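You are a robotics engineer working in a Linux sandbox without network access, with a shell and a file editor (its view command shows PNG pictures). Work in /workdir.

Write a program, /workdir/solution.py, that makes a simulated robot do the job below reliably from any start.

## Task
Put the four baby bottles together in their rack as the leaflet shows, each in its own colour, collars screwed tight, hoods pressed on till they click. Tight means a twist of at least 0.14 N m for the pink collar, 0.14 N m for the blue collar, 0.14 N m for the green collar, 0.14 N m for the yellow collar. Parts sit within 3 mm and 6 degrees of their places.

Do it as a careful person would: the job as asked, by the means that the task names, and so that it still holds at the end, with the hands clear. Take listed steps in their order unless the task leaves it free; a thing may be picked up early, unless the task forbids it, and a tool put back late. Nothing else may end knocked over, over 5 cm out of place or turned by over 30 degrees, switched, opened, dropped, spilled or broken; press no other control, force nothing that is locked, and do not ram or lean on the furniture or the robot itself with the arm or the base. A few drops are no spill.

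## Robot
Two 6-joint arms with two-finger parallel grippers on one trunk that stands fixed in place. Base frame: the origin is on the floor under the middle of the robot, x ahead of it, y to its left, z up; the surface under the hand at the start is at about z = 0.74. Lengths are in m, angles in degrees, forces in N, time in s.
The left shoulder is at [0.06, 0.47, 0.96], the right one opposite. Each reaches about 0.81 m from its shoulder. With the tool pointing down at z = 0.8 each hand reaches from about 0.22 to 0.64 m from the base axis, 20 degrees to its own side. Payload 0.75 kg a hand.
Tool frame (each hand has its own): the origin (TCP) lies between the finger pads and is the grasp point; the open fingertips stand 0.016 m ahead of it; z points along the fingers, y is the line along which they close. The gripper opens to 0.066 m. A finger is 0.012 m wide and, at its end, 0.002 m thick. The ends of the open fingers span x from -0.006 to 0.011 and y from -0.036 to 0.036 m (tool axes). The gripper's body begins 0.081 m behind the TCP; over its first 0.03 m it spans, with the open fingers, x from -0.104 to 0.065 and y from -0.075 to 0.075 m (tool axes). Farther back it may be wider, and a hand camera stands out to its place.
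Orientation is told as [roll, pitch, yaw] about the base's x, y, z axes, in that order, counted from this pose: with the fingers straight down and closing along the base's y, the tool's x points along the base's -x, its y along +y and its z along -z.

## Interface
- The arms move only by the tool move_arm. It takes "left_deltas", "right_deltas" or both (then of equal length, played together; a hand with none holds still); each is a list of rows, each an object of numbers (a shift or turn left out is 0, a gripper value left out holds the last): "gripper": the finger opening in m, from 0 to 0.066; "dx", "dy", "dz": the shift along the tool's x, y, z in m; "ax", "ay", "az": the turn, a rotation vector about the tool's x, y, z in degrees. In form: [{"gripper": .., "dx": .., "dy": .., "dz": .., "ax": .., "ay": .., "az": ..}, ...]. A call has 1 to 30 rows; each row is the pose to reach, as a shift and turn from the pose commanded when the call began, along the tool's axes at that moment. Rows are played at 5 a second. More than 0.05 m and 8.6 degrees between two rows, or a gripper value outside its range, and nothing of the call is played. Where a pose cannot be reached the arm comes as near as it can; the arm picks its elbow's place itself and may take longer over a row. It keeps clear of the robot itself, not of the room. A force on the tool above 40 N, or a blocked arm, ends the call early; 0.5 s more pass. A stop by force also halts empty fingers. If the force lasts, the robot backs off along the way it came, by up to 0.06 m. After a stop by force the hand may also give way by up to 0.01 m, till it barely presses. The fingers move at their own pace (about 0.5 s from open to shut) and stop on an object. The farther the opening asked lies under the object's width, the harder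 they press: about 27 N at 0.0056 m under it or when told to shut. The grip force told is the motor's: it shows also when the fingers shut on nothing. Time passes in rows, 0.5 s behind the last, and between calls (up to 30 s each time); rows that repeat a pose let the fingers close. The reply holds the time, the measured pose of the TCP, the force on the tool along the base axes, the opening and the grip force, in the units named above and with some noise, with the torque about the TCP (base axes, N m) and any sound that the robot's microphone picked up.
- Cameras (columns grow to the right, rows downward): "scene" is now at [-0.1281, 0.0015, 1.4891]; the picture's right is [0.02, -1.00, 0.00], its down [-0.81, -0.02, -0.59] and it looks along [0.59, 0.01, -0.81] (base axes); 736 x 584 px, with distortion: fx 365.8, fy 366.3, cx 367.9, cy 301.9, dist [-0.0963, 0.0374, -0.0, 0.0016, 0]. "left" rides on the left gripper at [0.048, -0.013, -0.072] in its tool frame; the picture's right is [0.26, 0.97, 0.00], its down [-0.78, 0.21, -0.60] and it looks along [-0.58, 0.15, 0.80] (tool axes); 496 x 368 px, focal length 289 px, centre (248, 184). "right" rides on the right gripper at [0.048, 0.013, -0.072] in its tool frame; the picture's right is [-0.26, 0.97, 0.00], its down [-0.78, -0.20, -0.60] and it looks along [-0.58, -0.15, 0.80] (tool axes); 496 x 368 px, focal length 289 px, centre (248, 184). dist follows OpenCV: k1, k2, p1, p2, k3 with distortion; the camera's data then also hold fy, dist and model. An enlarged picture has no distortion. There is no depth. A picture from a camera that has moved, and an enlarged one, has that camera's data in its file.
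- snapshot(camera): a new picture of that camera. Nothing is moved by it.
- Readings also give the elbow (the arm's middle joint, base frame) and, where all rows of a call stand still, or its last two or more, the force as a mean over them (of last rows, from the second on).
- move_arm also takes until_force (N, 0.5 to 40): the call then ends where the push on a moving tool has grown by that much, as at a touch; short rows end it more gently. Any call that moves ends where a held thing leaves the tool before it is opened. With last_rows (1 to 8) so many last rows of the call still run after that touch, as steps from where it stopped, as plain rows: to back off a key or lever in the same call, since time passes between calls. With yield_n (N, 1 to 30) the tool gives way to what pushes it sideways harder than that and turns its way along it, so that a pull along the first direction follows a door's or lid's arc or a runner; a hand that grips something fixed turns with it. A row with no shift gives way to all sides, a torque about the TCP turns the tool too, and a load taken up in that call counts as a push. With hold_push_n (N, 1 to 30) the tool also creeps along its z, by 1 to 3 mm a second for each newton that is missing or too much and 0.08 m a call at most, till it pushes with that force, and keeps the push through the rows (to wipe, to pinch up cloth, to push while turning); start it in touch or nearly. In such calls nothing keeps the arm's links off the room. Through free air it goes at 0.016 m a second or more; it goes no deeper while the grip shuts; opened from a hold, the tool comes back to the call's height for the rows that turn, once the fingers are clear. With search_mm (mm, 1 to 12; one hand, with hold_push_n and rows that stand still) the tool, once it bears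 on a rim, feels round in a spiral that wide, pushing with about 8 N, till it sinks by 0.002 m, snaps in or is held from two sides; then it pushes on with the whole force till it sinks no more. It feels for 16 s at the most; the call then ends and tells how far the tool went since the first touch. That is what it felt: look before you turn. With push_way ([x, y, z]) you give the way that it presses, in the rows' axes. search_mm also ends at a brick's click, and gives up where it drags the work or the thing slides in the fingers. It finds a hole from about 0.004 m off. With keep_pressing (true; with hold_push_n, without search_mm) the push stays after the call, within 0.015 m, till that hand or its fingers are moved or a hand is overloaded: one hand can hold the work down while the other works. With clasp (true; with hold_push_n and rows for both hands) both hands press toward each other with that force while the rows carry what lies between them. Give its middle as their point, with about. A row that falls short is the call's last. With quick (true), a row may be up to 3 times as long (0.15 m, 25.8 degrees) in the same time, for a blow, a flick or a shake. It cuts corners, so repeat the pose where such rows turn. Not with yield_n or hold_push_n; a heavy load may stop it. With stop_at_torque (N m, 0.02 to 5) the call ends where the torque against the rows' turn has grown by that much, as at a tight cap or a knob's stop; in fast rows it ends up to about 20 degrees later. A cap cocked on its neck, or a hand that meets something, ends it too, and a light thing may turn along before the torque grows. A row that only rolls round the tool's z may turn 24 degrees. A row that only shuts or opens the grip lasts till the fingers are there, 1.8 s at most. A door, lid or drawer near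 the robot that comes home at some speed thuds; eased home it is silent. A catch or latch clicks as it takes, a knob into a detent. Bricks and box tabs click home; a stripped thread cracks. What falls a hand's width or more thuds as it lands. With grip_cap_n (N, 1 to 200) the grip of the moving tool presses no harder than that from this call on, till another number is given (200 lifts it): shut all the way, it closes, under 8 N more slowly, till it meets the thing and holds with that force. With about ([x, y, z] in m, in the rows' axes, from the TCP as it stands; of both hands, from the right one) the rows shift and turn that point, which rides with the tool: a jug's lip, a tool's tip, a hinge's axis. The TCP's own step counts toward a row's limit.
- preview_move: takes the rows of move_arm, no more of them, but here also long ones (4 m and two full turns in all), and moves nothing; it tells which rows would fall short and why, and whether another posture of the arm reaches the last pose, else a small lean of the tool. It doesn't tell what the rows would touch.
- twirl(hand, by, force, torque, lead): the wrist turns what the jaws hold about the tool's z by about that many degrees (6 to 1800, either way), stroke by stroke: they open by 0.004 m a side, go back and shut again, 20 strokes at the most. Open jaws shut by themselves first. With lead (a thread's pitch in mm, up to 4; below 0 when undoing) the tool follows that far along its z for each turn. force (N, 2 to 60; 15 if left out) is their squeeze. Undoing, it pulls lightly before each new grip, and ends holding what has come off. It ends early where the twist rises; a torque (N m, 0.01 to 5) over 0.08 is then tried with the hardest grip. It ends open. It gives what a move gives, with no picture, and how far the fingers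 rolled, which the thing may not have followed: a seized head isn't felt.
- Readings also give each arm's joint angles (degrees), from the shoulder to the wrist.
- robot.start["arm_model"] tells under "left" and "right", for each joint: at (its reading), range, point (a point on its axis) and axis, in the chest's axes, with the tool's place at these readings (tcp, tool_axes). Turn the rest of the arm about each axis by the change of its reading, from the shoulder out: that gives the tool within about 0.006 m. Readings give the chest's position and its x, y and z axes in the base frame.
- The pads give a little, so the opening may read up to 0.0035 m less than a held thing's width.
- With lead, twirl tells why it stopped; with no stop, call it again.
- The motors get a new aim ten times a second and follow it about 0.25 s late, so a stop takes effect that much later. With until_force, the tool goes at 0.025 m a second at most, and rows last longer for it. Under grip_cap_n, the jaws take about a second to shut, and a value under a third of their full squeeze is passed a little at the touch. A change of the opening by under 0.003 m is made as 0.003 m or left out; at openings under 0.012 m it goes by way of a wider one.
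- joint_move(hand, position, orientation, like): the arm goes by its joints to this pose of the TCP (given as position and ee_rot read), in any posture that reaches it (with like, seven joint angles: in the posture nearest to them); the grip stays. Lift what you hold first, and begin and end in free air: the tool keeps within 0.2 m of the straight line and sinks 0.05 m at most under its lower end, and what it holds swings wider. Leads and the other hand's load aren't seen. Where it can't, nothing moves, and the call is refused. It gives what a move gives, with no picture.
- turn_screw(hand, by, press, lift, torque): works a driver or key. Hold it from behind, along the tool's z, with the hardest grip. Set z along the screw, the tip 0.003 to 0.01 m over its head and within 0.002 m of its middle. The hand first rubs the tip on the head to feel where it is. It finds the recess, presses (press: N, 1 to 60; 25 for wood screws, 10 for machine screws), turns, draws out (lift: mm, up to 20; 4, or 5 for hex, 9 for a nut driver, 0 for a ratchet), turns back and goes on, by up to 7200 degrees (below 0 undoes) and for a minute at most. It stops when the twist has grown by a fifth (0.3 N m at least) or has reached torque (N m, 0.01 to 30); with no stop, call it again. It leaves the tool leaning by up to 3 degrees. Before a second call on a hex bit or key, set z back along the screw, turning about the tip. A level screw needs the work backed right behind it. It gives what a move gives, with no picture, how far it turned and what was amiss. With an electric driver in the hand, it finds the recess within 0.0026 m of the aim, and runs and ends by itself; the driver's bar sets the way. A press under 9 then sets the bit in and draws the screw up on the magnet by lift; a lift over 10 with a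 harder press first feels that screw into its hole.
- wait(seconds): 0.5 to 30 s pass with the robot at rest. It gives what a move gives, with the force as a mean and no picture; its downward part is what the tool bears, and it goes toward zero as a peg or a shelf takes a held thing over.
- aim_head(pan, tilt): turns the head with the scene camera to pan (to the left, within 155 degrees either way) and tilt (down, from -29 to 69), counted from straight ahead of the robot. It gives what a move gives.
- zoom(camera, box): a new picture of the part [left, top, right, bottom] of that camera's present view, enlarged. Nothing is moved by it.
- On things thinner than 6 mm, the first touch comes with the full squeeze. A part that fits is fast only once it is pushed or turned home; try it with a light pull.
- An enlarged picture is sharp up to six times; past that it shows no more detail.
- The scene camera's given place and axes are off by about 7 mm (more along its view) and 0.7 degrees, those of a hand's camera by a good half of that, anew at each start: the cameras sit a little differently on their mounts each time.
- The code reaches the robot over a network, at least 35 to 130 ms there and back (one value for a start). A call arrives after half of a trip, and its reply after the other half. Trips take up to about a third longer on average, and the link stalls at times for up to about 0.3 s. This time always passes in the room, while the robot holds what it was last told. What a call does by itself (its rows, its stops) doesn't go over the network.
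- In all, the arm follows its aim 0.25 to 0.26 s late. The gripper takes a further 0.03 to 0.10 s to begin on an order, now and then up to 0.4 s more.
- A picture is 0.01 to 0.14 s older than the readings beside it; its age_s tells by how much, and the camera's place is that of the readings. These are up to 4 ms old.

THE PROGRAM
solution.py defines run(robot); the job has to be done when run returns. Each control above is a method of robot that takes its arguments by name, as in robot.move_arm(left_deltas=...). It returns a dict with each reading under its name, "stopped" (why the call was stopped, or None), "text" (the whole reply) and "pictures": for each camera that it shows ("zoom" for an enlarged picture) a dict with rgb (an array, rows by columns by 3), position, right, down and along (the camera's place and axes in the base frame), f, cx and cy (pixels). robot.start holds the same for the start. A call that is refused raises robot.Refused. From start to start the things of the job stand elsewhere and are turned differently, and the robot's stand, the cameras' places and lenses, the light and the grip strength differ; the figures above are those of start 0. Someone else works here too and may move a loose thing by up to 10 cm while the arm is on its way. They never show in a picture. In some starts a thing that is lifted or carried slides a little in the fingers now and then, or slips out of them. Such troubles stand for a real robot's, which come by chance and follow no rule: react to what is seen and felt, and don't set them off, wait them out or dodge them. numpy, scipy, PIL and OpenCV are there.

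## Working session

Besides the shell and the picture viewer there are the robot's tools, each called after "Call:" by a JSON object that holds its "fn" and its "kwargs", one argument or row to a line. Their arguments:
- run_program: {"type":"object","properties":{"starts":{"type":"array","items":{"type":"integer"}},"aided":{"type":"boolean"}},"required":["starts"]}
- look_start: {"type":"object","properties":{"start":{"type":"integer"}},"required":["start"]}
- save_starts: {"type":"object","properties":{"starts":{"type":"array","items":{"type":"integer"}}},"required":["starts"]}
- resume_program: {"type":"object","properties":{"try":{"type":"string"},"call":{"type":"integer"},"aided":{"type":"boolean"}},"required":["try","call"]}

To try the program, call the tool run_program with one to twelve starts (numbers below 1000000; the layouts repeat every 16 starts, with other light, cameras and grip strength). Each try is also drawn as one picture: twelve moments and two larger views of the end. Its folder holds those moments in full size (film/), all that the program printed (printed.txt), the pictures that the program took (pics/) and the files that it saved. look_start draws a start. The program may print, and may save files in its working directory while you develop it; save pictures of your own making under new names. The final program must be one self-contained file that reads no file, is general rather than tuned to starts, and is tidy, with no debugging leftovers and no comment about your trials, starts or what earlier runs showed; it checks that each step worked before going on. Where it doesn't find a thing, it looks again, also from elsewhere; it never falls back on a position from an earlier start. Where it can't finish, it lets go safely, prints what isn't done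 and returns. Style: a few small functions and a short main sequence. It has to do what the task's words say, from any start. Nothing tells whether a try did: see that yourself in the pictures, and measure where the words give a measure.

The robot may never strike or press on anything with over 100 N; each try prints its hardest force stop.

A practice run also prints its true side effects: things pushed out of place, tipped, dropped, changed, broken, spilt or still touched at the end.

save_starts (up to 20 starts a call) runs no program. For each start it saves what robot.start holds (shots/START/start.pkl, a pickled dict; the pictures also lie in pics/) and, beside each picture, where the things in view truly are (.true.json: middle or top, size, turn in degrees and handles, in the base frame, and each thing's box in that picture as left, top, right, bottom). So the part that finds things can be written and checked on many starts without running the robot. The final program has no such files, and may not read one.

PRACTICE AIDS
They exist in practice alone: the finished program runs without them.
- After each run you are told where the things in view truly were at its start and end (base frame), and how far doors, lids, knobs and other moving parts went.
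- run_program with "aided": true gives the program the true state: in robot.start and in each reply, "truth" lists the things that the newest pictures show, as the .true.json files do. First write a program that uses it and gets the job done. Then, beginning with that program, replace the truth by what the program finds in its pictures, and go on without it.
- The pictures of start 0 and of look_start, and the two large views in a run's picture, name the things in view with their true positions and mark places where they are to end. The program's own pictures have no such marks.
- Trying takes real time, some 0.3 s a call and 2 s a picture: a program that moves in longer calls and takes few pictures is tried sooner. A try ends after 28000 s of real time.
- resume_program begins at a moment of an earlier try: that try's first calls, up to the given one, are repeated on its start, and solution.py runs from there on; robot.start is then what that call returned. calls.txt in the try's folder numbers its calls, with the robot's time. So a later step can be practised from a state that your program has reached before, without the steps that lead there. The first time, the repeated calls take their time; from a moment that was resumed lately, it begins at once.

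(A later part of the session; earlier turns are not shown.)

```bash
cd /workdir && wc -l src/* && cat build.sh
```

```text
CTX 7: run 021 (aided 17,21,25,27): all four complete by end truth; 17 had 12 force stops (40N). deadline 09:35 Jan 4
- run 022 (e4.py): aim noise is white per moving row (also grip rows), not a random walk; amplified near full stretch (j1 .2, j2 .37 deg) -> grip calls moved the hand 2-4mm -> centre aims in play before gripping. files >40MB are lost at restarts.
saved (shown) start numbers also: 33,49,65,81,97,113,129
  139 src/a_geom.py
   13 src/b_shapes.py
  258 src/c_vision.py
  245 src/d_arm.py
  111 src/e_survey.py
  108 src/f_plan.py
  220 src/g_bench.py
  389 src/h_handle.py
  193 src/i_work.py
   96 src/z_main.py
 1772 total
#!/bin/bash
# build.sh "dict(...)" : src + debug tail with OPT (until=kind, moves=n, resume=(run,call)); build.sh : final (note lines stripped)
if [ -z "$1" ]; then cat src/*.py | grep -v '^ *note(' > solution.py; else (cat src/*.py dbg.py; echo "OPT = $1") > solution.py; fi; python3 -m py_compile solution.py
```

```bash
cd /workdir && cat src/i_work.py src/z_main.py
```

```text
# ---------------------------------------------------------------- drawing the rack within reach

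WALL = Grip(0.007, 0.006, 20)


def rack_goal(bench):
    """A place near the table's edge, as near to the robot's middle as the trays leave room for."""
    rack, ys = bench.rack.p, np.array([part.middle[1] for part in bench.loose])
    right, left = ys[ys < rack[1]].max(initial=-1) + 0.15, ys[ys > rack[1]].min(initial=1) - 0.15
    return Pose([bench.edge + 0.085, np.clip(0, right, left) if right < left else (right + left) / 2, rack[2]])


def pinch_plan(bench, goal):
    """The arm, a ring's colour, and a pinch on that ring's wall by which the rack can be drawn to the goal."""
    shift, options = goal @ bench.rack.inv(), []
    for arm, (colour, (ring,)), tilt in itertools.product(bench.rig.arms, bench.stacks.items(), range(0, 56, 5)):
        pinches = [Pose(ring.pose.p, bench.rack.R) @ spin @ tool_on(WALL.height, tilt).shifted([0, side * 0.029, 0])
                   for side in (-1, 1) for spin in SPINS[1::2]]  # at these angles the wall lies flat between the pads
        costs = pose_costs(arm, pinches, WALL.width, bench.things(ring))
        costs += pose_costs(arm, [shift @ grasp for grasp in pinches], WALL.width, bench.loose)
        options += [(cost + 0.15 * abs(tilt - 10), arm, colour, grasp) for cost, grasp in zip(costs, pinches) if cost < np.inf]
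    for _, arm, colour, grasp in sorted(options, key=lambda option: option[0])[:100]:
        first, last = arm.posture(grasp), arm.posture(shift @ grasp)
        if first is not None and last is not None and abs(last - first).max() < 120:
            return arm, colour, bench.rack.inv() @ grasp
    raise Trouble('the rack is out of reach')


def draw_rack(bench):
    """Slides the empty rack to where both hands reach all of its rings."""
    for leeway in (0.012, 0.014, 0.018, 0.025):
        goal = rack_goal(bench)
        note('rack', None, None, bench.rack.p, heading(bench.rack.R[:, 0]), goal.p, bench.edge)
        if norm(goal.p - bench.rack.p) + 0.001 * abs(heading(bench.rack.R[:, 0])) < leeway:
            return
        arm, colour, tool = pinch_plan(bench, goal)
        bench.go(arm, viewpoint(arm, (bench.rack @ tool).shifted(UP * 0.09), bench.stacks[colour][0]), OPEN)
        locate(bench, arm.look(), colour)
        rack, ring = bench.rack, bench.stacks[colour][0]
        arm.glide(arm.within_reach((rack @ tool).shifted(UP * 0.07)))
        if not take_hold(arm, ring, WALL, rack @ tool, UP * 0.022, bench.things(ring)):
            raise Trouble('the fingers do not get hold of the rack')
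        arm.held = None
        arm.move(*[Pose(rack.p + share * (goal.p - rack.p) * [1, 1, 0], turn(turn_of(rack.R) * (1 - share))) @ tool
                   for share in np.linspace(0.1, 1, 10)], step=0.008)
        note('drawn', None, None, arm.side, round(180 - tool.lean), (arm.pose.p - (goal @ tool).p) * 1000, arm.force, arm.held_width, arm.width)
        let_go(arm, 0.04)
        bench.survey()


# ---------------------------------------------------------------- screwing and pressing

LEDGE = 0.0135  # the step of a collar above its foot: the fingertips bear on it, and later the hood
THREAD = 0.0055  # how far a collar goes down till it seats
PITCH = 0.004
ROUND_COLLAR = 0.059  # an opening that clears a collar
TIGHT = 0.15  # N m
FRICTION = 0.05  # N m: the most that the wrist's own friction adds to a reading


def bearing(height, tilt):
    """The tool's pose in a part's axes in which its fingertips bear on a face at this height."""
    tool = tool_on(height, tilt)
    tip = tool.out(np.array([PAD[0] + min(tilt, 10) * 0.0004, 0, 0.016]))
    return tool.shifted(-tip * [1, 1, 0])


def stroke_plan(bench, colour):
    """The arm, the tool's pose on the collar, and the angles of the longest stroke round the bottle."""
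    stack, options = bench.stacks[colour], []
    for arm, tilt in itertools.product(bench.rig.arms, range(0, 31, 5)):
        tool, middle = bearing(LEDGE, tilt), heading(stack[-1].pose.p - arm.shoulder)
        for half in range(120, 19, -10):
            angles = middle + np.arange(half, -half - 1, -5)
            poses = [Pose(stack[-1].pose.p, turn(UP * angle)) @ tool for angle in angles[::2]]
            if max(map(arm.stretch, poses)) < 0.588:
                cost = pose_costs(arm, poses, 0.04, bench.things(*stack), lift=0).max()
                if cost < 20 and all(arm.posture(pose) is not None for pose in (poses[0], poses[-1])):
                    options.append((300 / half + 0.4 * tilt + 0.3 * cost, arm, tool, angles))
                    break
    if not options:
        raise Trouble(f'the {stack[-1]} is out of reach')
    return min(options, key=lambda option: option[0])[1:]


def find_ledge(arm, pose, ledge):
    """Closes the fingertips lightly round the collar's upper part and slides them down onto its step.
    Takes how far the step is thought to lie above the pose, and gives how far it does."""
    for widest in (0.0468, 0.0468, 0.049, 0.049, 0.049, 0.054, 0.054):
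        arm.settle(pose.shifted(UP * (ledge + 0.003)), 0.0018)
        arm.shut(5)
        height = arm.pose.p[2] - pose.p[2]
        note('ledge', None, None, round(ledge * 1000, 1), (arm.pose.p - pose.p) * 1000, arm.width, arm.force)
        if 0.04 < arm.width < widest:
            arm.move(*[pose.shifted(UP * max(height - 0.0055, 0))] * 2, push=12)
            note('slid', None, None, (arm.pose.p - pose.p) * 1000, arm.width, arm.force)
            return arm.pose.p[2] - pose.p[2]
        ledge = max(ledge, height - 0.0005) if arm.width > 0.04 else min(ledge - 0.0005, height - 0.006)
        arm.grip(ROUND_COLLAR)
    raise Trouble('the fingers do not find the collar\'s step')


def stroke(arm, poses, push):
    """Turns the collar through the poses, pressing the bottle into its ring so that it does not turn along.
    Gives the number of poses passed and the twists read on the way."""
    arm.grip(0, grip_cap_n=200)
    twists, passed, level = [], 0, arm.pose.p[2]
    while arm.push and passed < len(poses) - 1 and max(twists, default=0) < TIGHT + 0.11 and arm.pose.p[2] < level + 0.004:
        run = poses[passed + 1:passed + 9]
        stopped = arm.move(*run, push=push, stop_at_torque=0.3)['stopped'] or ''
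        note('turn', None, None, passed, push, (arm.pose.p - run[-1].p) * 1000, round(arm.twist, 2), np.array(arm.rig.last[arm.side + '_torque']) @ arm.chain(arm.q)[0].R, arm.force, arm.width, arm.push)
        twists += [arm.twist] if arm.push else [0.3] if 'torque' in stopped else []
        passed += len(run) if arm.push else 0
    return passed, twists


def face(bench, arm, colour, pose):
    """Goes near the pose and looks at the stack's top part. Gives how far that lies from where it was thought to."""
    top = bench.stacks[colour][-1]
    bench.go(arm, viewpoint(arm, pose, top), OPEN)
    if locate(bench, arm.look(), colour) < 0.3:
        check_seat(bench, arm, colour, bench.stacks[colour].pop())
        raise Trouble(f'the {top} does not sit where it sat')
    return bench.stacks[colour][-1].pose.p - top.pose.p


def screw(bench, colour):
    """Screws a collar down, stroke by stroke, till it is tight. One that sits cocked counts as loose again."""
    arm, tool, angles = stroke_plan(bench, colour)
    hover = Pose(bench.stacks[colour][-1].pose.p + UP * 0.06, turn(UP * angles.mean())) @ tool
    arm.glide(arm.within_reach(hover.shifted(face(bench, arm, colour, hover))), grip=ROUND_COLLAR)
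    *_, teat, collar = stack = bench.stacks[colour]
    start, end = teat.pose.p[2] + SEATS['collar'] - np.array([0, THREAD])
    note('strokes', None, collar, arm.side, round(180 - tool.lean), len(angles) * 5 - 5)
    turned, passed = (start - collar.pose.p[2]) / PITCH * 360, len(angles) // 2
    ledge, push, idle, firm = 0.0005, 27, [], []
    for _ in range(int(1100 / np.ptp(angles)) + 5):
        heights = np.maximum(start - (turned + angles[0] - angles) * PITCH / 360, end)
        poses = [Pose([*collar.pose.p[:2], z], turn(UP * angle)) @ tool for z, angle in zip(heights, angles)]
        arm.move(*[pose.shifted(UP * 0.011) for pose in poses[passed:0:-4] + poses[:1]])
        ledge, running = find_ledge(arm, poses[0], np.clip(ledge, -0.001, 0.003)), heights[-1] > end
        if ledge > 0.0045:  # it has not gone down as far as it was turned
            let_go(arm, 0.009, ROUND_COLLAR)
            if heights[0] + ledge > start + 0.0045:
                bench.askew.append(stack.pop().at(Pose([*collar.pose.p[:2], start + 0.002])))
                raise Trouble(f'the {collar} sits cocked')
            turned, passed, ledge = max(start - heights[0] - ledge + 0.0015, 0) / PITCH * 360, 0, 0.0015
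            continue
        passed, twists = stroke(arm, poses, 12 if running else push)
        (idle if running else firm).extend(twists)
        if not running:
            push = np.clip(push + (-4 if 'force' in str(bench.rig.last['stopped']) else 2), 19, 31)
        turned, above = turned + max(5 * passed, 40), (arm.pose @ tool.inv()).p[2] - end
        stack[-1] = collar.at(Pose([*collar.pose.p[:2], heights[passed]]))
        let_go(arm, 0.009, ROUND_COLLAR)
        twist = max(np.mean(firm[-3:]), firm[-1] - 0.05) - np.clip(np.median(idle or FRICTION), 0.02, FRICTION) if firm else 0
        note('stroke', arm.look(), stack[-1], round(turned), round(above * 1000, 1), round(twist, 2))
        if twist > TIGHT and turned > 530 and abs(above) < 0.0035:
            bench.done.add(str(collar))
            return
    raise Trouble(f'the {collar} does not get tight')


def press(bench, colour):
    """Presses a hood down with the fingertips till it clicks. One that stays high counts as loose again."""
    rig, stack, options = bench.rig, bench.stacks[colour], []
    hood = stack[-1]
    for arm, tilt in itertools.product(rig.arms, range(0, 41, 5)):
        poses = all_round(hood.pose, bearing(hood.shape.height, tilt))
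        cost, pose = cheapest(arm, poses, pose_costs(arm, poses, 0.01, bench.things(*stack)))
        options.append((cost + 0.4 * tilt - 2 * (not arm.parked), arm, pose))
    _, arm, pose = min(options, key=lambda option: option[0])
    if pose is None:
        raise Trouble(f'the {hood} is out of reach')
    pose = pose.shifted(face(bench, arm, colour, pose.shifted(UP * 0.03)))
    arm.glide(pose.shifted(UP * 0.01))
    arm.grip(0.016, grip_cap_n=200)
    arm.settle(pose.shifted(UP * 0.01), 0.0015, 3)
    arm.move(pose, step=0.005)
    for push in (6, 12, 18, 24, 29, 33):
        arm.move(pose, pose, push=push)
        note('press', None, None, arm.side, round(180 - pose.lean), push, (arm.pose.p - pose.p) * 1000, arm.force, rig.clicked, arm.push)
        if rig.clicked or not arm.push:
            break
    above = arm.pose.p[2] - pose.p[2]
    arm.move(pose, pose.shifted(UP * 0.03), step=0.01)
    if not rig.clicked:
        bench.askew += [bench.stacks[colour].pop().shifted(UP * above)] if above > 0.0035 else []
        raise Trouble(f'the {hood} does not click')
    rig.clicked = False
    bench.done.add(str(hood))


# ---------------------------------------------------------------- the job

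ORDER = ('ring', 'bottle', 'vent', 'teat', 'collar', 'hood')
FASTEN = dict(collar=screw, hood=press)


def unfastened(bench, colour):
    top = bench.stacks[colour][-1]
    return top.kind in FASTEN and str(top) not in bench.done


def search(bench, kind, colours):
    """Looks for a missing part: on the stacks, and with the hands' cameras all over the table."""
    bench.decoys = []
    for colour in colours:
        part = seated(bench, kind, colour)
        arm = min(bench.rig.arms, key=lambda arm: norm(arm.shoulder - part.middle))
        bench.go(arm, arm.within_reach(arm.facing(part.pose.p + UP * (part.shape.height + 0.04), 10)))
        if check_seat(bench, arm, colour, part) or bench.askew:
            return
    for arm, (x, y) in itertools.product(bench.rig.arms, ((0.2, 0.05), (0.1, 0.22), (0.2, 0.35), (0.1, 0.5))):
        bench.go(arm, arm.within_reach(arm.facing(np.array([bench.edge + x, np.sign(arm.shoulder[1]) * y, 1.0]), -10)), OPEN)
        bench.loose += find_parts([arm.look()], {(kind, kind if kind in TINTS else c) for c in colours}, bench.things(), bench.span)
        note('search', arm.view, bench.things())
        if bench.find(kind, colours):
            return
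    raise Trouble(f'no {kind} is to be seen')


def next_move(bench):
    """Does the next thing that the leaflet asks for. Gives False if there is nothing left."""
    arm, level = bench.carrier(), min(map(len, bench.stacks.values()))
    colours = [colour for colour in COLOURS if len(bench.stacks[colour]) == level]
    to_fasten = [colour for colour in COLOURS if unfastened(bench, colour)]
    if arm and (to_fasten or arm.held.kind not in ORDER[level:level + 1]):
        set_down(bench, arm)
    elif to_fasten:
        FASTEN[bench.stacks[to_fasten[0]][-1].kind](bench, to_fasten[0])
    elif level == len(ORDER):
        return False
    elif level != bench.surveyed:
        bench.survey()
    elif arm or bench.find(ORDER[level], colours):
        arm = arm or take(bench, bench.find(ORDER[level], colours), colours)
        put(bench, arm if held_from_above(arm) else hand_over(bench, arm, colours), colours)
    else:
        search(bench, ORDER[level], colours)
    return True


def recover(bench, patience=1):
    """Frees the hands and looks anew. A part stays in the hand through this many troubles."""
    for arm in bench.rig.arms:
        if not arm.held and not arm.parked:
            let_go(arm, 0.02)
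    arm = bench.carrier()
    if arm:
        arm.mishaps += 1
        if arm.mishaps > patience:
            set_down(bench, arm)
    bench.survey()


def persist(bench, work, troubles):
    """Repeats the work as long as it says there is more, through up to this many troubles."""
    in_a_row = 0
    while troubles and in_a_row < 10:
        try:
            if in_a_row and bench.stacks:
                recover(bench)
            if not work(bench):
                return True
            in_a_row = 0
        except (Trouble, bench.rig.robot.Refused) as trouble:
            print(f'Trouble: {trouble}.')
            troubles, in_a_row = troubles - 1, in_a_row + 1
    return False


def report(bench):
    for colour in COLOURS:
        stack = bench.stacks.get(colour, [None])
        lacks = [f'{stack[-1].kind} not fastened'] if len(stack) > 1 and unfastened(bench, colour) else []
        lacks += [f'no {kind}' for kind in ORDER[len(stack):]]
        print(f'{colour}: ' + ('not done: ' + ', '.join(lacks) if lacks else 'done'))


def run(robot):
    bench = Bench(Rig(robot))
    if persist(bench, look_round, 3):
        persist(bench, draw_rack, 4)
        persist(bench, next_move, 36)
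        persist(bench, lambda bench: recover(bench, 0), 3)
    report(bench)
```

```bash
cd /workdir && cat src/h_handle.py
```

```text
# ---------------------------------------------------------------- picking up

SEATS = dict(bottle=-0.0005, vent=0.0553, teat=0.045, collar=-0.0078, hood=0.0145)  # above the foot of the part below
OVER_NECK = 0.014  # so far above its seat, a collar is clear of the teat's flange


def seated(bench, kind, colour):
    """A part of this kind as it would sit on the stack."""
    return Part(kind, kind if kind in TINTS else colour, Pose(bench.stacks[colour][-1].pose.p + UP * SEATS[kind]))


def put_costs(bench, arm, kind, colour, tool):
    poses = all_round(seated(bench, kind, colour).pose, tool)
    return poses, pose_costs(arm, poses, FROM_ABOVE[kind].width, bench.things(*bench.stacks[colour]))


def grasps(kind, standing):
    """The grips for a part that stands or has fallen, each with a tilt and the tool's pose on the part."""
    for tilt in range(0, 46, 5) if standing else (*range(25, MOST_TILT, 5), *range(-25, -MOST_TILT, -5)):
        yield FROM_ABOVE[kind], tilt, tool_on(FROM_ABOVE[kind].height, tilt)
    for grip, least, most in [] if standing else FROM_ANY_SIDE[kind]:
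        for tilt in (side * angle for angle in range(least, most + 1, 10) for side in (1, -1) if not MOST_TILT < angle < 70):
            yield grip, tilt, tool_on(grip.height, tilt, tips=False)


def plans(bench, arm, parts, colours, standing):
    """The ways to take one of the parts, each with the cost of the grasp and of getting the part to its place."""
    for grip, tilt, tool in grasps(parts[0].kind, standing):
        direct = abs(tilt) <= MOST_TILT
        puts = {c: put_costs(bench, arm, parts[0].kind, c, tool)[1].min() for c in colours if direct}
        for part in parts:
            cost = (min(puts[c] for c in colours if part.colour in (c, part.kind)) + 0.12 * abs(tilt - 12) if direct
                    else 20 + 0.3 * max(90 - abs(tilt), 0)) + 5 * (grip is not FROM_ABOVE[part.kind])
            poses = [pose for pose in all_round(part.pose, tool) if pose.lean > 130]
            for pose, more in zip(poses, pose_costs(arm, poses, grip.width, bench.things(part), bench.wall(part)) if poses else ()):
                more += sum(15 * (pose.R[:, 1] @ failed.R[:, 1]) ** 4 + 15 * (norm(turn_of(pose.R @ failed.R.T)) < 25)
                            for failed in bench.failed if norm(pose.p - failed.p) < 0.02)
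                yield Plan(cost + more + (0 if standing else 0.1 * (180 - pose.lean) + 15 * abs(pose.R[2, 1])), arm, part, grip, pose)


def best_plan(bench, parts, colours):
    options = []
    for arm, standing in itertools.product(bench.rig.arms, (True, False)):
        near = [part for part in parts if norm(part.middle - arm.shoulder) < 0.8 and (part.pose.lean < 35) == standing]
        options += plans(bench, arm, near, colours, standing) if near else []
    for plan in sorted(options, key=lambda plan: plan.cost)[:60]:
        if plan.cost < np.inf and plan.arm.posture(plan.grasp) is not None:
            return plan
    raise Trouble(f'there is no way to take the {parts[0]}')


def examine(bench, plan):
    """Looks at the part from above its grasp, and gives it as it is found there."""
    arm, part = plan.arm, plan.part
    top = max(part.columns()[:, 3].max(), FLOOR + 0.065)
    bench.go(arm, viewpoint(arm, plan.grasp.shifted(UP * (top + 0.02 - plan.grasp.out(TIP_CORNERS)[:, 2].min())), part), OPEN)
    view, others = arm.look(), bench.things(part)
    pixels = view.pixel(part.bulk + np.array(list(itertools.product(np.arange(-0.03, 0.03, 0.0025), repeat=2))) @ np.eye(3)[:2])
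    shift, score = seek(view, [part], 0.012, others)
    options = [(part.shifted(shift), score, 0)]
    if part not in bench.askew and (part.kind == 'vent' or part.pose.lean > 35):
        options += guesses(view, part.kind, part.colour, pixels, part.kind == 'vent', others)
    upright, aslant = ([3, 3, 2, 8, 8],) * 2 if part in bench.askew else ([5, 5, 2, 0.1, 0.1], [5, 5, 2.5, 8, 4])
    fits = [fit([view], found, aslant if found.pose.lean > 1 else upright, others)[:2] + (score,) for found, score, _ in options]
    found, share, score = max(fits, key=lambda f: f[1] + f[2])
    note('examine', view, found, ' '.join(f'({f[0].pose.lean:.0f} {f[0].pose.p[2]:.3f} {f[1]:.2f} {f[2]:.2f})' for f in fits), (found.middle - part.middle) * 1000)
    if score < 0.45 or share < 0.4:
        bench.replace(part, None)
        (bench.decoys if any(norm(part.middle - other.middle) < 0.01 for other in bench.missed) else bench.missed).append(part)
        raise Trouble(f'the {part} is not where it was')
    r, z = found.shape.skin.T
    sunk = FLOOR - (found.pose.out(np.outer(z, UP))[:, 2] - r * norm(found.pose.axis[:2])).min()
    if sunk > 0 and found.pose.lean > 35:  # one picture tells little of how far away a thing is
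        found = found.shifted((view.pose.p - found.bulk) * sunk / (view.pose.p - found.bulk)[2])
    bench.replace(part, found)
    return found


def take_hold(arm, part, grip, grasp, back, others=()):
    """Comes in to the grasp from this far back, with a last look on the way, and shuts the fingers.
    Gives whether they hold the part."""
    arm.grip(opening_for(grip.width), grip_cap_n=200)
    arm.glide(grasp.shifted(back))
    found, share, _ = fit([arm.look()], part, [1.5, 1.5, 1, 0.3, 0.3], others)
    note('last', arm.view, found, round(share, 2), (found.bulk - part.bulk) * 1000, arm.width)
    if share < 0.25:
        raise Trouble(f'the {part} is no longer there')
    grasp, soft = grasp.shifted(found.bulk - part.bulk), part.kind == 'teat'
    arm.settle(grasp.shifted(back), 0.0015, 3)
    arm.glide(grasp, step=0.008)
    if norm(arm.pose.p - grasp.p) < 0.0065:
        arm.settle(grasp, 0.0015, 2)
    note('at', None, None, (arm.pose.p - grasp.p) * 1000, arm.force)
    if norm(arm.pose.p - grasp.p) < 0.0055:
        arm.shut(grip.force)
    note('shut', None, None, arm.width, (arm.pose.p - grasp.p) * 1000)
    if not (-0.008 if soft else -0.0055) < arm.width - grip.width < (0.001 if soft else 0.005):
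        arm.grip(opening_for(grip.width))
        arm.move(grasp.shifted(back), step=0.01)
        return False
    held = arm.pose.inv() @ found.pose
    held = held @ Pose([0, 0, 0], turn(UP * (heading(held.R[1]) - 90)))
    held = held.shifted([0, -held.out(UP * grip.height)[1], 0])
    squash = 1 + soft * np.clip(0.95 - arm.width / grip.width, 0.04, 0.15) * np.array([0.4, -1, 0.25])
    arm.held, arm.held_width, arm.seen, arm.mishaps = Part(part.kind, part.colour, held, squash), arm.width, None, 0
    return True


def held_from_above(arm):
    return arm.held.pose.lean > 180 - MOST_TILT - 7


def watch_load(arm):
    """Looks whether the held part has slid or tipped in the fingers since the last look."""
    view = arm.look()
    if arm.seen:
        arm.held = arm.held.at(arm.pose.inv() @ track(*arm.seen, view, arm.load, arm.pose.out(PAD)).pose)
    arm.seen = view, arm.load
    return view


def check_hold(arm, others):
    """Looks how the part sits in the fingers."""
    first, view, part = not arm.seen, watch_load(arm), arm.load
    found, share, _ = fit([view], part, [1, 0.4, 1, 0.3, 0.4], others, axes=part.pose.R)
    slid = part.shifted(seek(view, [part], 0.012, others, part.pose.R.T[::2])[0])
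    slid, better, _ = fit([view], slid, [3, 0.6, 4, 0.6, 5], others, (7, 5, 3, 2, 1.5, 1.5), part, part.pose.R)
    note('hold', view, found, round(share, 2), part.pose.R.T @ (found.pose.p - part.pose.p) * 1000, round(better, 2), part.pose.R.T @ (slid.pose.p - part.pose.p) * 1000, turn_of(slid.pose.R @ part.pose.R.T) @ part.pose.R, arm.width)
    arm.held = part.at(arm.pose.inv() @ (slid if better > share + (0.15 if first else 0.35) else found).pose)
    arm.seen = view, arm.load
    return view


def take(bench, parts, colours):
    """Picks up the handiest of the parts. Gives the arm that holds it."""
    plan = best_plan(bench, parts, colours)
    for _ in range(3):
        before = plan
        plan = best_plan(bench, [examine(bench, plan)], colours)
        note('plan', None, plan.part, plan.arm.side, round(plan.cost, 1), round(180 - plan.grasp.lean), plan.grip.width, round(180 - (plan.part.pose.inv() @ plan.grasp).lean))
        if plan.arm is before.arm and norm(plan.grasp.p - before.grasp.p) < 0.012 and norm(turn_of(plan.grasp.R @ before.grasp.R.T)) < 35:
            break
    _, arm, part, grip, grasp = plan
    back = part.pose.axis * (part.shape.height - grip.height + 0.008) if part.pose.lean < 35 else -grasp.axis * 0.03
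    if plan.arm is not before.arm or norm(turn_of(grasp.R @ arm.pose.R.T)) > 35:
        bench.go(arm, grasp.shifted(back + UP * 0.02))
    elif arm.pose.p[2] > grasp.p[2] + back[2] + 0.02:
        arm.glide(arm.within_reach(grasp.shifted(back * [1, 1, 0] + UP * (arm.pose.p[2] - grasp.p[2]))))
    if not take_hold(arm, part, grip, grasp, back, bench.things(part)):
        bench.failed.append(grasp)
        raise Trouble(f'the fingers do not get hold of the {part}')
    cocked = part.kind == 'collar' and part in bench.askew  # lifted far, it would take the teat along
    bench.replace(part, None)
    if part.in_holder:
        bench.holders.append(Part('holder', None, Pose([*part.pose.p[:2], FLOOR])))
    elif part.middle[2] < FLOOR + 0.06:
        bench.vacant.append(part.middle)
    check_hold(arm, bench.things())
    arm.glide(arm.within_reach(arm.pose.shifted(UP * (OVER_NECK if cocked else 0.05))), step=0.012)
    return arm


def meeting(bench, giver, taker, colours):
    """The giver's pose in free air, and the taker's pose on the part, in which it gets the part from above its top."""
    kind, options = giver.held.kind, []
    grip, mine = FROM_ABOVE[kind], giver.held.pose.inv()
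    giver_points = cKDTree(mine.out(gripper_points(giver, giver.width, PLAY / 2)))
    frames = [Pose([min(bench.edge + 0.14, 0.44), 0, 0.99], turn([-np.sign(taker.shoulder[1]) * lean, 0, 0])) for lean in range(0, 101, 25)]

    def strains(arm, poses):
        return pose_costs(arm, poses, 0.03, bench.things(), bench.edge + 0.35, 0) + [
            12 * (1 + pose.axis[2]) + 8 * pose.axis[1] * np.sign(arm.shoulder[1]) for pose in poses]

    gives = [(frame, all_round(frame, mine), strains(giver, all_round(frame, mine))) for frame in frames]
    for tilt in (10, 20, 30, 40, -10, -20, -30, -40):
        tool = tool_on(grip.height, tilt)
        cost = min(put_costs(bench, taker, kind, c, tool)[1].min() for c in colours if giver.held.colour in (c, kind)) + 0.1 * abs(tilt - 15)
        gaps = np.array([giver_points.query((spin @ tool).out(gripper_points(taker, grip.width, PLAY)))[0] for spin in SPINS])
        tight = np.maximum(0.01 - gaps.min(1), 0) * 2000 + np.maximum(0.045 - gaps[:, 60:].min(1), 0) * 400
        tight[gaps[:, 60:].min(1) < 0.028] = np.inf
        for frame, poses, a in gives:
            takes = all_round(frame, tool)
            b = strains(taker, takes)
            options += [(cost + a[i] + b[j] + tight[j - i], poses[i], takes[j], SPINS[j - i] @ tool)
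                        for i, j in itertools.product(range(len(SPINS)), repeat=2)]
    for cost, give, get, tool in sorted(options, key=lambda option: option[0])[:300]:
        if cost < np.inf and giver.posture(give) is not None and taker.posture(get) is not None:
            note('meeting', None, giver.held, round(cost, 1), round(180 - mine.lean), round(180 - tool.lean), round(np.degrees(np.arccos(give.axis @ get.axis))), giver.posture(give), taker.posture(get))
            return give, tool
    raise Trouble(f'the hands cannot pass the {giver.held}')


def hand_over(bench, giver, colours):
    """Passes a part that was picked up lying to the other hand. Gives that arm."""
    taker, grip = bench.rig.other(giver), FROM_ABOVE[giver.held.kind]
    give, tool = meeting(bench, giver, taker, colours)
    bench.go(giver, give)
    check_hold(giver, [])
    part, views = giver.load, []
    back = -(part.pose @ tool).axis * (part.shape.height - grip.height + 0.014)
    travel(taker, (part.pose @ tool).shifted(back + unit(back) * 0.07), bench.things(), OPEN)
    for extra in (0.025, 0):
        taker.glide((part.pose @ tool).shifted(back + unit(back) * extra), step=0.015)
        views.append(taker.look())
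        shift, score = seek(views[-1], [part], 0.012, (), part.pose.R.T[:2])
        part, share, _ = fit(views, part.shifted(shift), [5, 5, 5, 5, 5])
        note('offered', views[-1], part, round(share, 2), (part.pose.p - giver.load.pose.p) * 1000, turn_of(part.pose.R @ giver.load.pose.R.T))
    if share < 0.4 or not take_hold(taker, part, grip, part.pose @ tool, back):
        raise Trouble(f'the {taker.side} hand does not get hold of the {part}')
    giver.held = None
    giver.grip(opening_for(giver.width))
    giver.glide(giver.pose.shifted(-giver.pose.axis * 0.06), step=0.012)
    giver.glide(giver.within_reach(giver.pose.shifted([0, np.sign(giver.shoulder[1]) * 0.1, 0])))
    park(giver, bench.things())
    check_hold(taker, [])
    return taker


# ---------------------------------------------------------------- putting in place

def locate(bench, view, colour, others=()):
    """Puts the rack's place right from a picture, and then that of one stack's top part. Gives how well that fits."""
    count = bench.refine_rack(view, others)
    top = bench.stacks[colour][-1]
    found, share, _ = fit([view], top, [1.5, 1.5, 0.5, 0.1, 0.1], [*bench.things(top), *others])
    note('locate', view, found, round(share, 2), (found.pose.p - top.pose.p) * 1000)
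    if count < 2 and share < 0.5:
        raise Trouble('the rack is not where it was')
    if share > 0.5 and top.kind not in ('ring', 'bottle'):
        bench.stacks[colour][-1] = top.shifted((found.pose.p - top.pose.p) * [1, 1, 0])
    return share


def side_view(arm, pose, target):
    """A pose near this one from which the target shows past the fingers and what they hold."""
    def worth(option):
        eye = option @ arm.eye()
        points = target.outline(eye.p, [arm.held.at(option @ arm.held.pose)])[0]
        shown = arm.view.sees(arm.view.seen_from(eye).pixel(points)[None]).sum() if len(points) else 0
        return shown / (len(target.outline(eye.p)[0]) + 1) - 2.5 * norm(option.p - pose.p)
    return max((viewpoint(arm, pose.shifted(pose.R @ [x, y, 0] * [1, 1, 0]), target)
                for x in (0, 0.03, 0.06) for y in (-0.07, -0.05, -0.03, 0, 0.03, 0.05, 0.07)), key=worth)


def put_plan(bench, arm, colours):
    """The tool's pose that seats the held part, and the colour of that stack."""
    options = []
    for colour in (c for c in colours if arm.held.colour in (c, arm.held.kind)):
        poses, costs = put_costs(bench, arm, arm.held.kind, colour, arm.held.pose.inv())
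        options.append((*cheapest(arm, poses, costs + [0.5 * (norm(turn_of(p.R @ arm.pose.R.T)) > 10) for p in poses]), colour))
    _, pose, colour = min(options, key=lambda option: option[0])
    if pose is None:
        raise Trouble(f'the {arm.held} cannot be brought to its place')
    return pose, colour


def bring(bench, arm, pose, colour):
    """Carries the held part to its stack, looks at both, and goes right above. Gives the height above its seat."""
    foot = (pose @ arm.held.pose).p
    top = columns_of(thing for thing in bench.things() if norm((thing.middle - foot)[:2]) < 0.25)[:, 3].max()
    bench.go(arm, side_view(arm, pose.shifted(UP * (top + 0.015 - foot[2])), bench.stacks[colour][-1]))
    locate(bench, check_hold(arm, bench.things()), colour, [arm.load])
    pose, clear = put_plan(bench, arm, [colour])[0], columns_of(bench.stacks[colour])[:, 3].max() + 0.006 - foot[2]
    arm.glide(arm.within_reach(pose.shifted(UP * (arm.pose.p[2] - pose.p[2]))), pose.shifted(UP * clear), step=0.02)
    if arm.held.kind != 'collar':
        return clear
    arm.settle(pose.shifted(UP * clear), 0.002, 2)
    arm.move(pose.shifted(UP * OVER_NECK), step=0.006)
    return OVER_NECK


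def put(bench, arm, colours):
    """Sets the held part on the stack where it belongs."""
    kind, (pose, colour) = arm.held.kind, put_plan(bench, arm, colours)
    there = kind == 'collar' and norm(arm.load.pose.p - (pose @ arm.held.pose).p) < 2 * OVER_NECK
    bench.rig.clicked = False
    lower(bench, arm, colour, OVER_NECK if there else bring(bench, arm, pose, colour))
    let_go(arm, max(SHAPES[kind].height - FROM_ABOVE[kind].height, 0.02) + 0.015)
    if not check_seat(bench, arm, colour, seated(bench, kind, colour)):
        raise Trouble(f'the {kind} does not sit on the {colour} stack')
    bench.refine_rack(arm.view)


def push_on(arm, goal, level, push):
    """Lowers the held part, and pushes lightly. Gives whether its foot has come down to the level."""
    arm.move(goal.shifted(UP * min(arm.pose.p[2] - goal.p[2], 0.01)), step=0.005)
    if arm.load.pose.p[2] - level < 0.015:
        arm.move(goal, step=0.005)
        arm.move(goal, goal, push=push)
    note('down', arm.look(), arm.load, (arm.load.pose.p - (goal @ arm.held.pose).p) * 1000, arm.force)
    return arm.load.pose.p[2] - level < 0.004


def ease_on(arm, goal, level, push):
    """As push_on, but bit by bit: a collar tips in the fingers where one side lands on a rim, and is moved that way."""
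    lean = arm.load.pose.lean
    for height in (0.007, 0.003, 0, 0, 0):
        arm.move(goal.shifted(UP * height), step=0.004)
        if not height:
            arm.move(goal, goal, push=push + 4 * (lean > 4.5))
        watch_load(arm)
        before, lean, above = lean, arm.load.pose.lean, arm.load.pose.p[2] - level
        note('down', arm.view, arm.load, height, (arm.pose.p - goal.p) * 1000, round(above * 1000, 1), arm.load.pose.axis[:2] * 57.3, arm.force)
        if above > height + 0.006:
            break
        if lean > max(4.5, before + 2 if height else 0):
            arm.move(arm.pose.shifted(UP * 0.003))
            goal = goal.shifted(-0.002 * unit(arm.load.pose.axis * [1, 1, 0]))
            arm.settle(goal.shifted(UP * (above + 0.003)), 0.001, 2)
        elif not height:
            return above < 0.004
    return False


def lower(bench, arm, colour, clear):
    """Lowers the held part from this height onto its seat, or as near as the fingers can follow it.
    If it lands on a rim, tries round about."""
    stack, down = columns_of(bench.stacks[colour]), ease_on if arm.held.kind == 'collar' else push_on
    for aside in (np.zeros(3), *(0.003 * spin.R[:, 0] for spin in SPINS[::4])):
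        pose = put_plan(bench, arm, [colour])[0]
        fingers, seat = pose.out(gripper_points(arm, arm.width)), (pose @ arm.held.pose).p
        drop = next(height for height in np.arange(0, 1, 0.001) if clearance(fingers + UP * height, stack) > 0.0015)
        arm.settle(pose.shifted(aside + UP * clear), 0.0008, 4, arm.held.pose.p)
        note('above', None, None, (arm.load.pose.p - seat) * 1000)
        if down(arm, pose.shifted(aside + UP * drop), seat[2] + drop, 0 if drop else 3):
            return
        clear = max(arm.load.pose.p[2] - seat[2] + 0.006, OVER_NECK)
        arm.move(arm.pose.shifted(UP * (seat[2] + clear - arm.load.pose.p[2])), step=0.005)
        watch_load(arm)
    raise Trouble(f'the {arm.held} does not go down')


def let_go(arm, rise, opening=None):
    pose = arm.pose
    arm.move(pose, pose)
    arm.held = None
    arm.grip(opening or opening_for(arm.width))
    arm.move(arm.within_reach(pose.shifted(UP * rise)), step=0.012)


def set_down(bench, arm):
    """Sets the held part down on a free spot, standing or lying as the hand can."""
    check_hold(arm, bench.things())
    shape, things, options = arm.held.shape, bench.things(), [(np.inf, None)]
    for spot, (lean, height) in itertools.product([*bench.vacant, bench.rack.p + [0.135, 0, 0]], shape.rests()):
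        middle = np.r_[spot[:2], FLOOR + height + 0.002]
        rests = [Pose(middle, spin.R @ turn([0, lean, 0])) @ Pose(-shape.middle) for spin in SPINS[::2 if lean else len(SPINS)]]
        poses = [pose for rest in rests for pose in all_round(rest, arm.held.pose.inv()) if pose.lean > 130]
        crowding = 1000 * max(shape.bound - clearance(np.r_[spot[:2], 0][None], columns_of(things)), 0)
        if poses:
            options.append(cheapest(arm, poses, pose_costs(arm, poses, arm.width, things) + crowding + 0.2 * lean))
    pose = min(options, key=lambda option: option[0])[1]
    if pose is None:
        raise Trouble(f'there is no place to set the {arm.held} down')
    bench.go(arm, pose.shifted(UP * 0.06))
    arm.move(pose, step=0.008)
    note('set down', None, arm.load, arm.load.middle, round(arm.load.pose.lean))
    let_go(arm, 0.06)


def leaning(part):
    """The ways a part may sit askew."""
    pivot = part.bulk if part.kind == 'vent' else part.pose.p
    return [part.at(part.pose.turned(turn(spin.R[:, 0] * lean), pivot).shifted(UP * lean * 0.00012))
            for lean in dict(vent=(10, 20), teat=(13, 26), collar=(10,), hood=(12,)).get(part.kind, ()) for spin in SPINS[::2]]


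def check_seat(bench, arm, colour, part):
    """Looks whether the part sits so on the stack; in doubt, from a second side. One that sits askew counts as loose."""
    others, views, pose = bench.things(), [], arm.pose.shifted(UP * 0.01)
    for yaw in (0, 50 * np.sign(arm.shoulder[1])):
        arm.glide(viewpoint(arm, pose.turned(turn(UP * yaw), pose.p), part), grip=OPEN)
        views.append(arm.look())
        shift = seek(views[0], [part], 0.003, others)[0]
        upright, share, _ = fit(views, part.shifted(shift), [2, 2, 1.5] + [1.5 if leaning(part) else 0.1] * 2, others, prior=part)
        options = sorted(((option, *seek(views[0], [option], 0.003, others)) for option in leaning(part)), key=lambda o: -o[2])
        found, most = max([(upright, share + 0.1)] + [fit(views, option.shifted(shift), [3, 3, 3, 5, 5], others)[:2]
                                                     for option, shift, _ in options[:2]], key=lambda f: f[1])
        well = found.pose.lean < 7 and norm(found.bulk - part.bulk) < 0.006
        note('seat', views[-1], found, round(share, 2), round(most, 2), (found.bulk - part.bulk) * 1000, round(found.pose.lean, 1))
        if well and most > 0.7:
            break
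    if well and most > 0.4:
        bench.stacks[colour].append(part)
    elif most > 0.5:
        bench.askew.append(found)
    return well and most > 0.4
```

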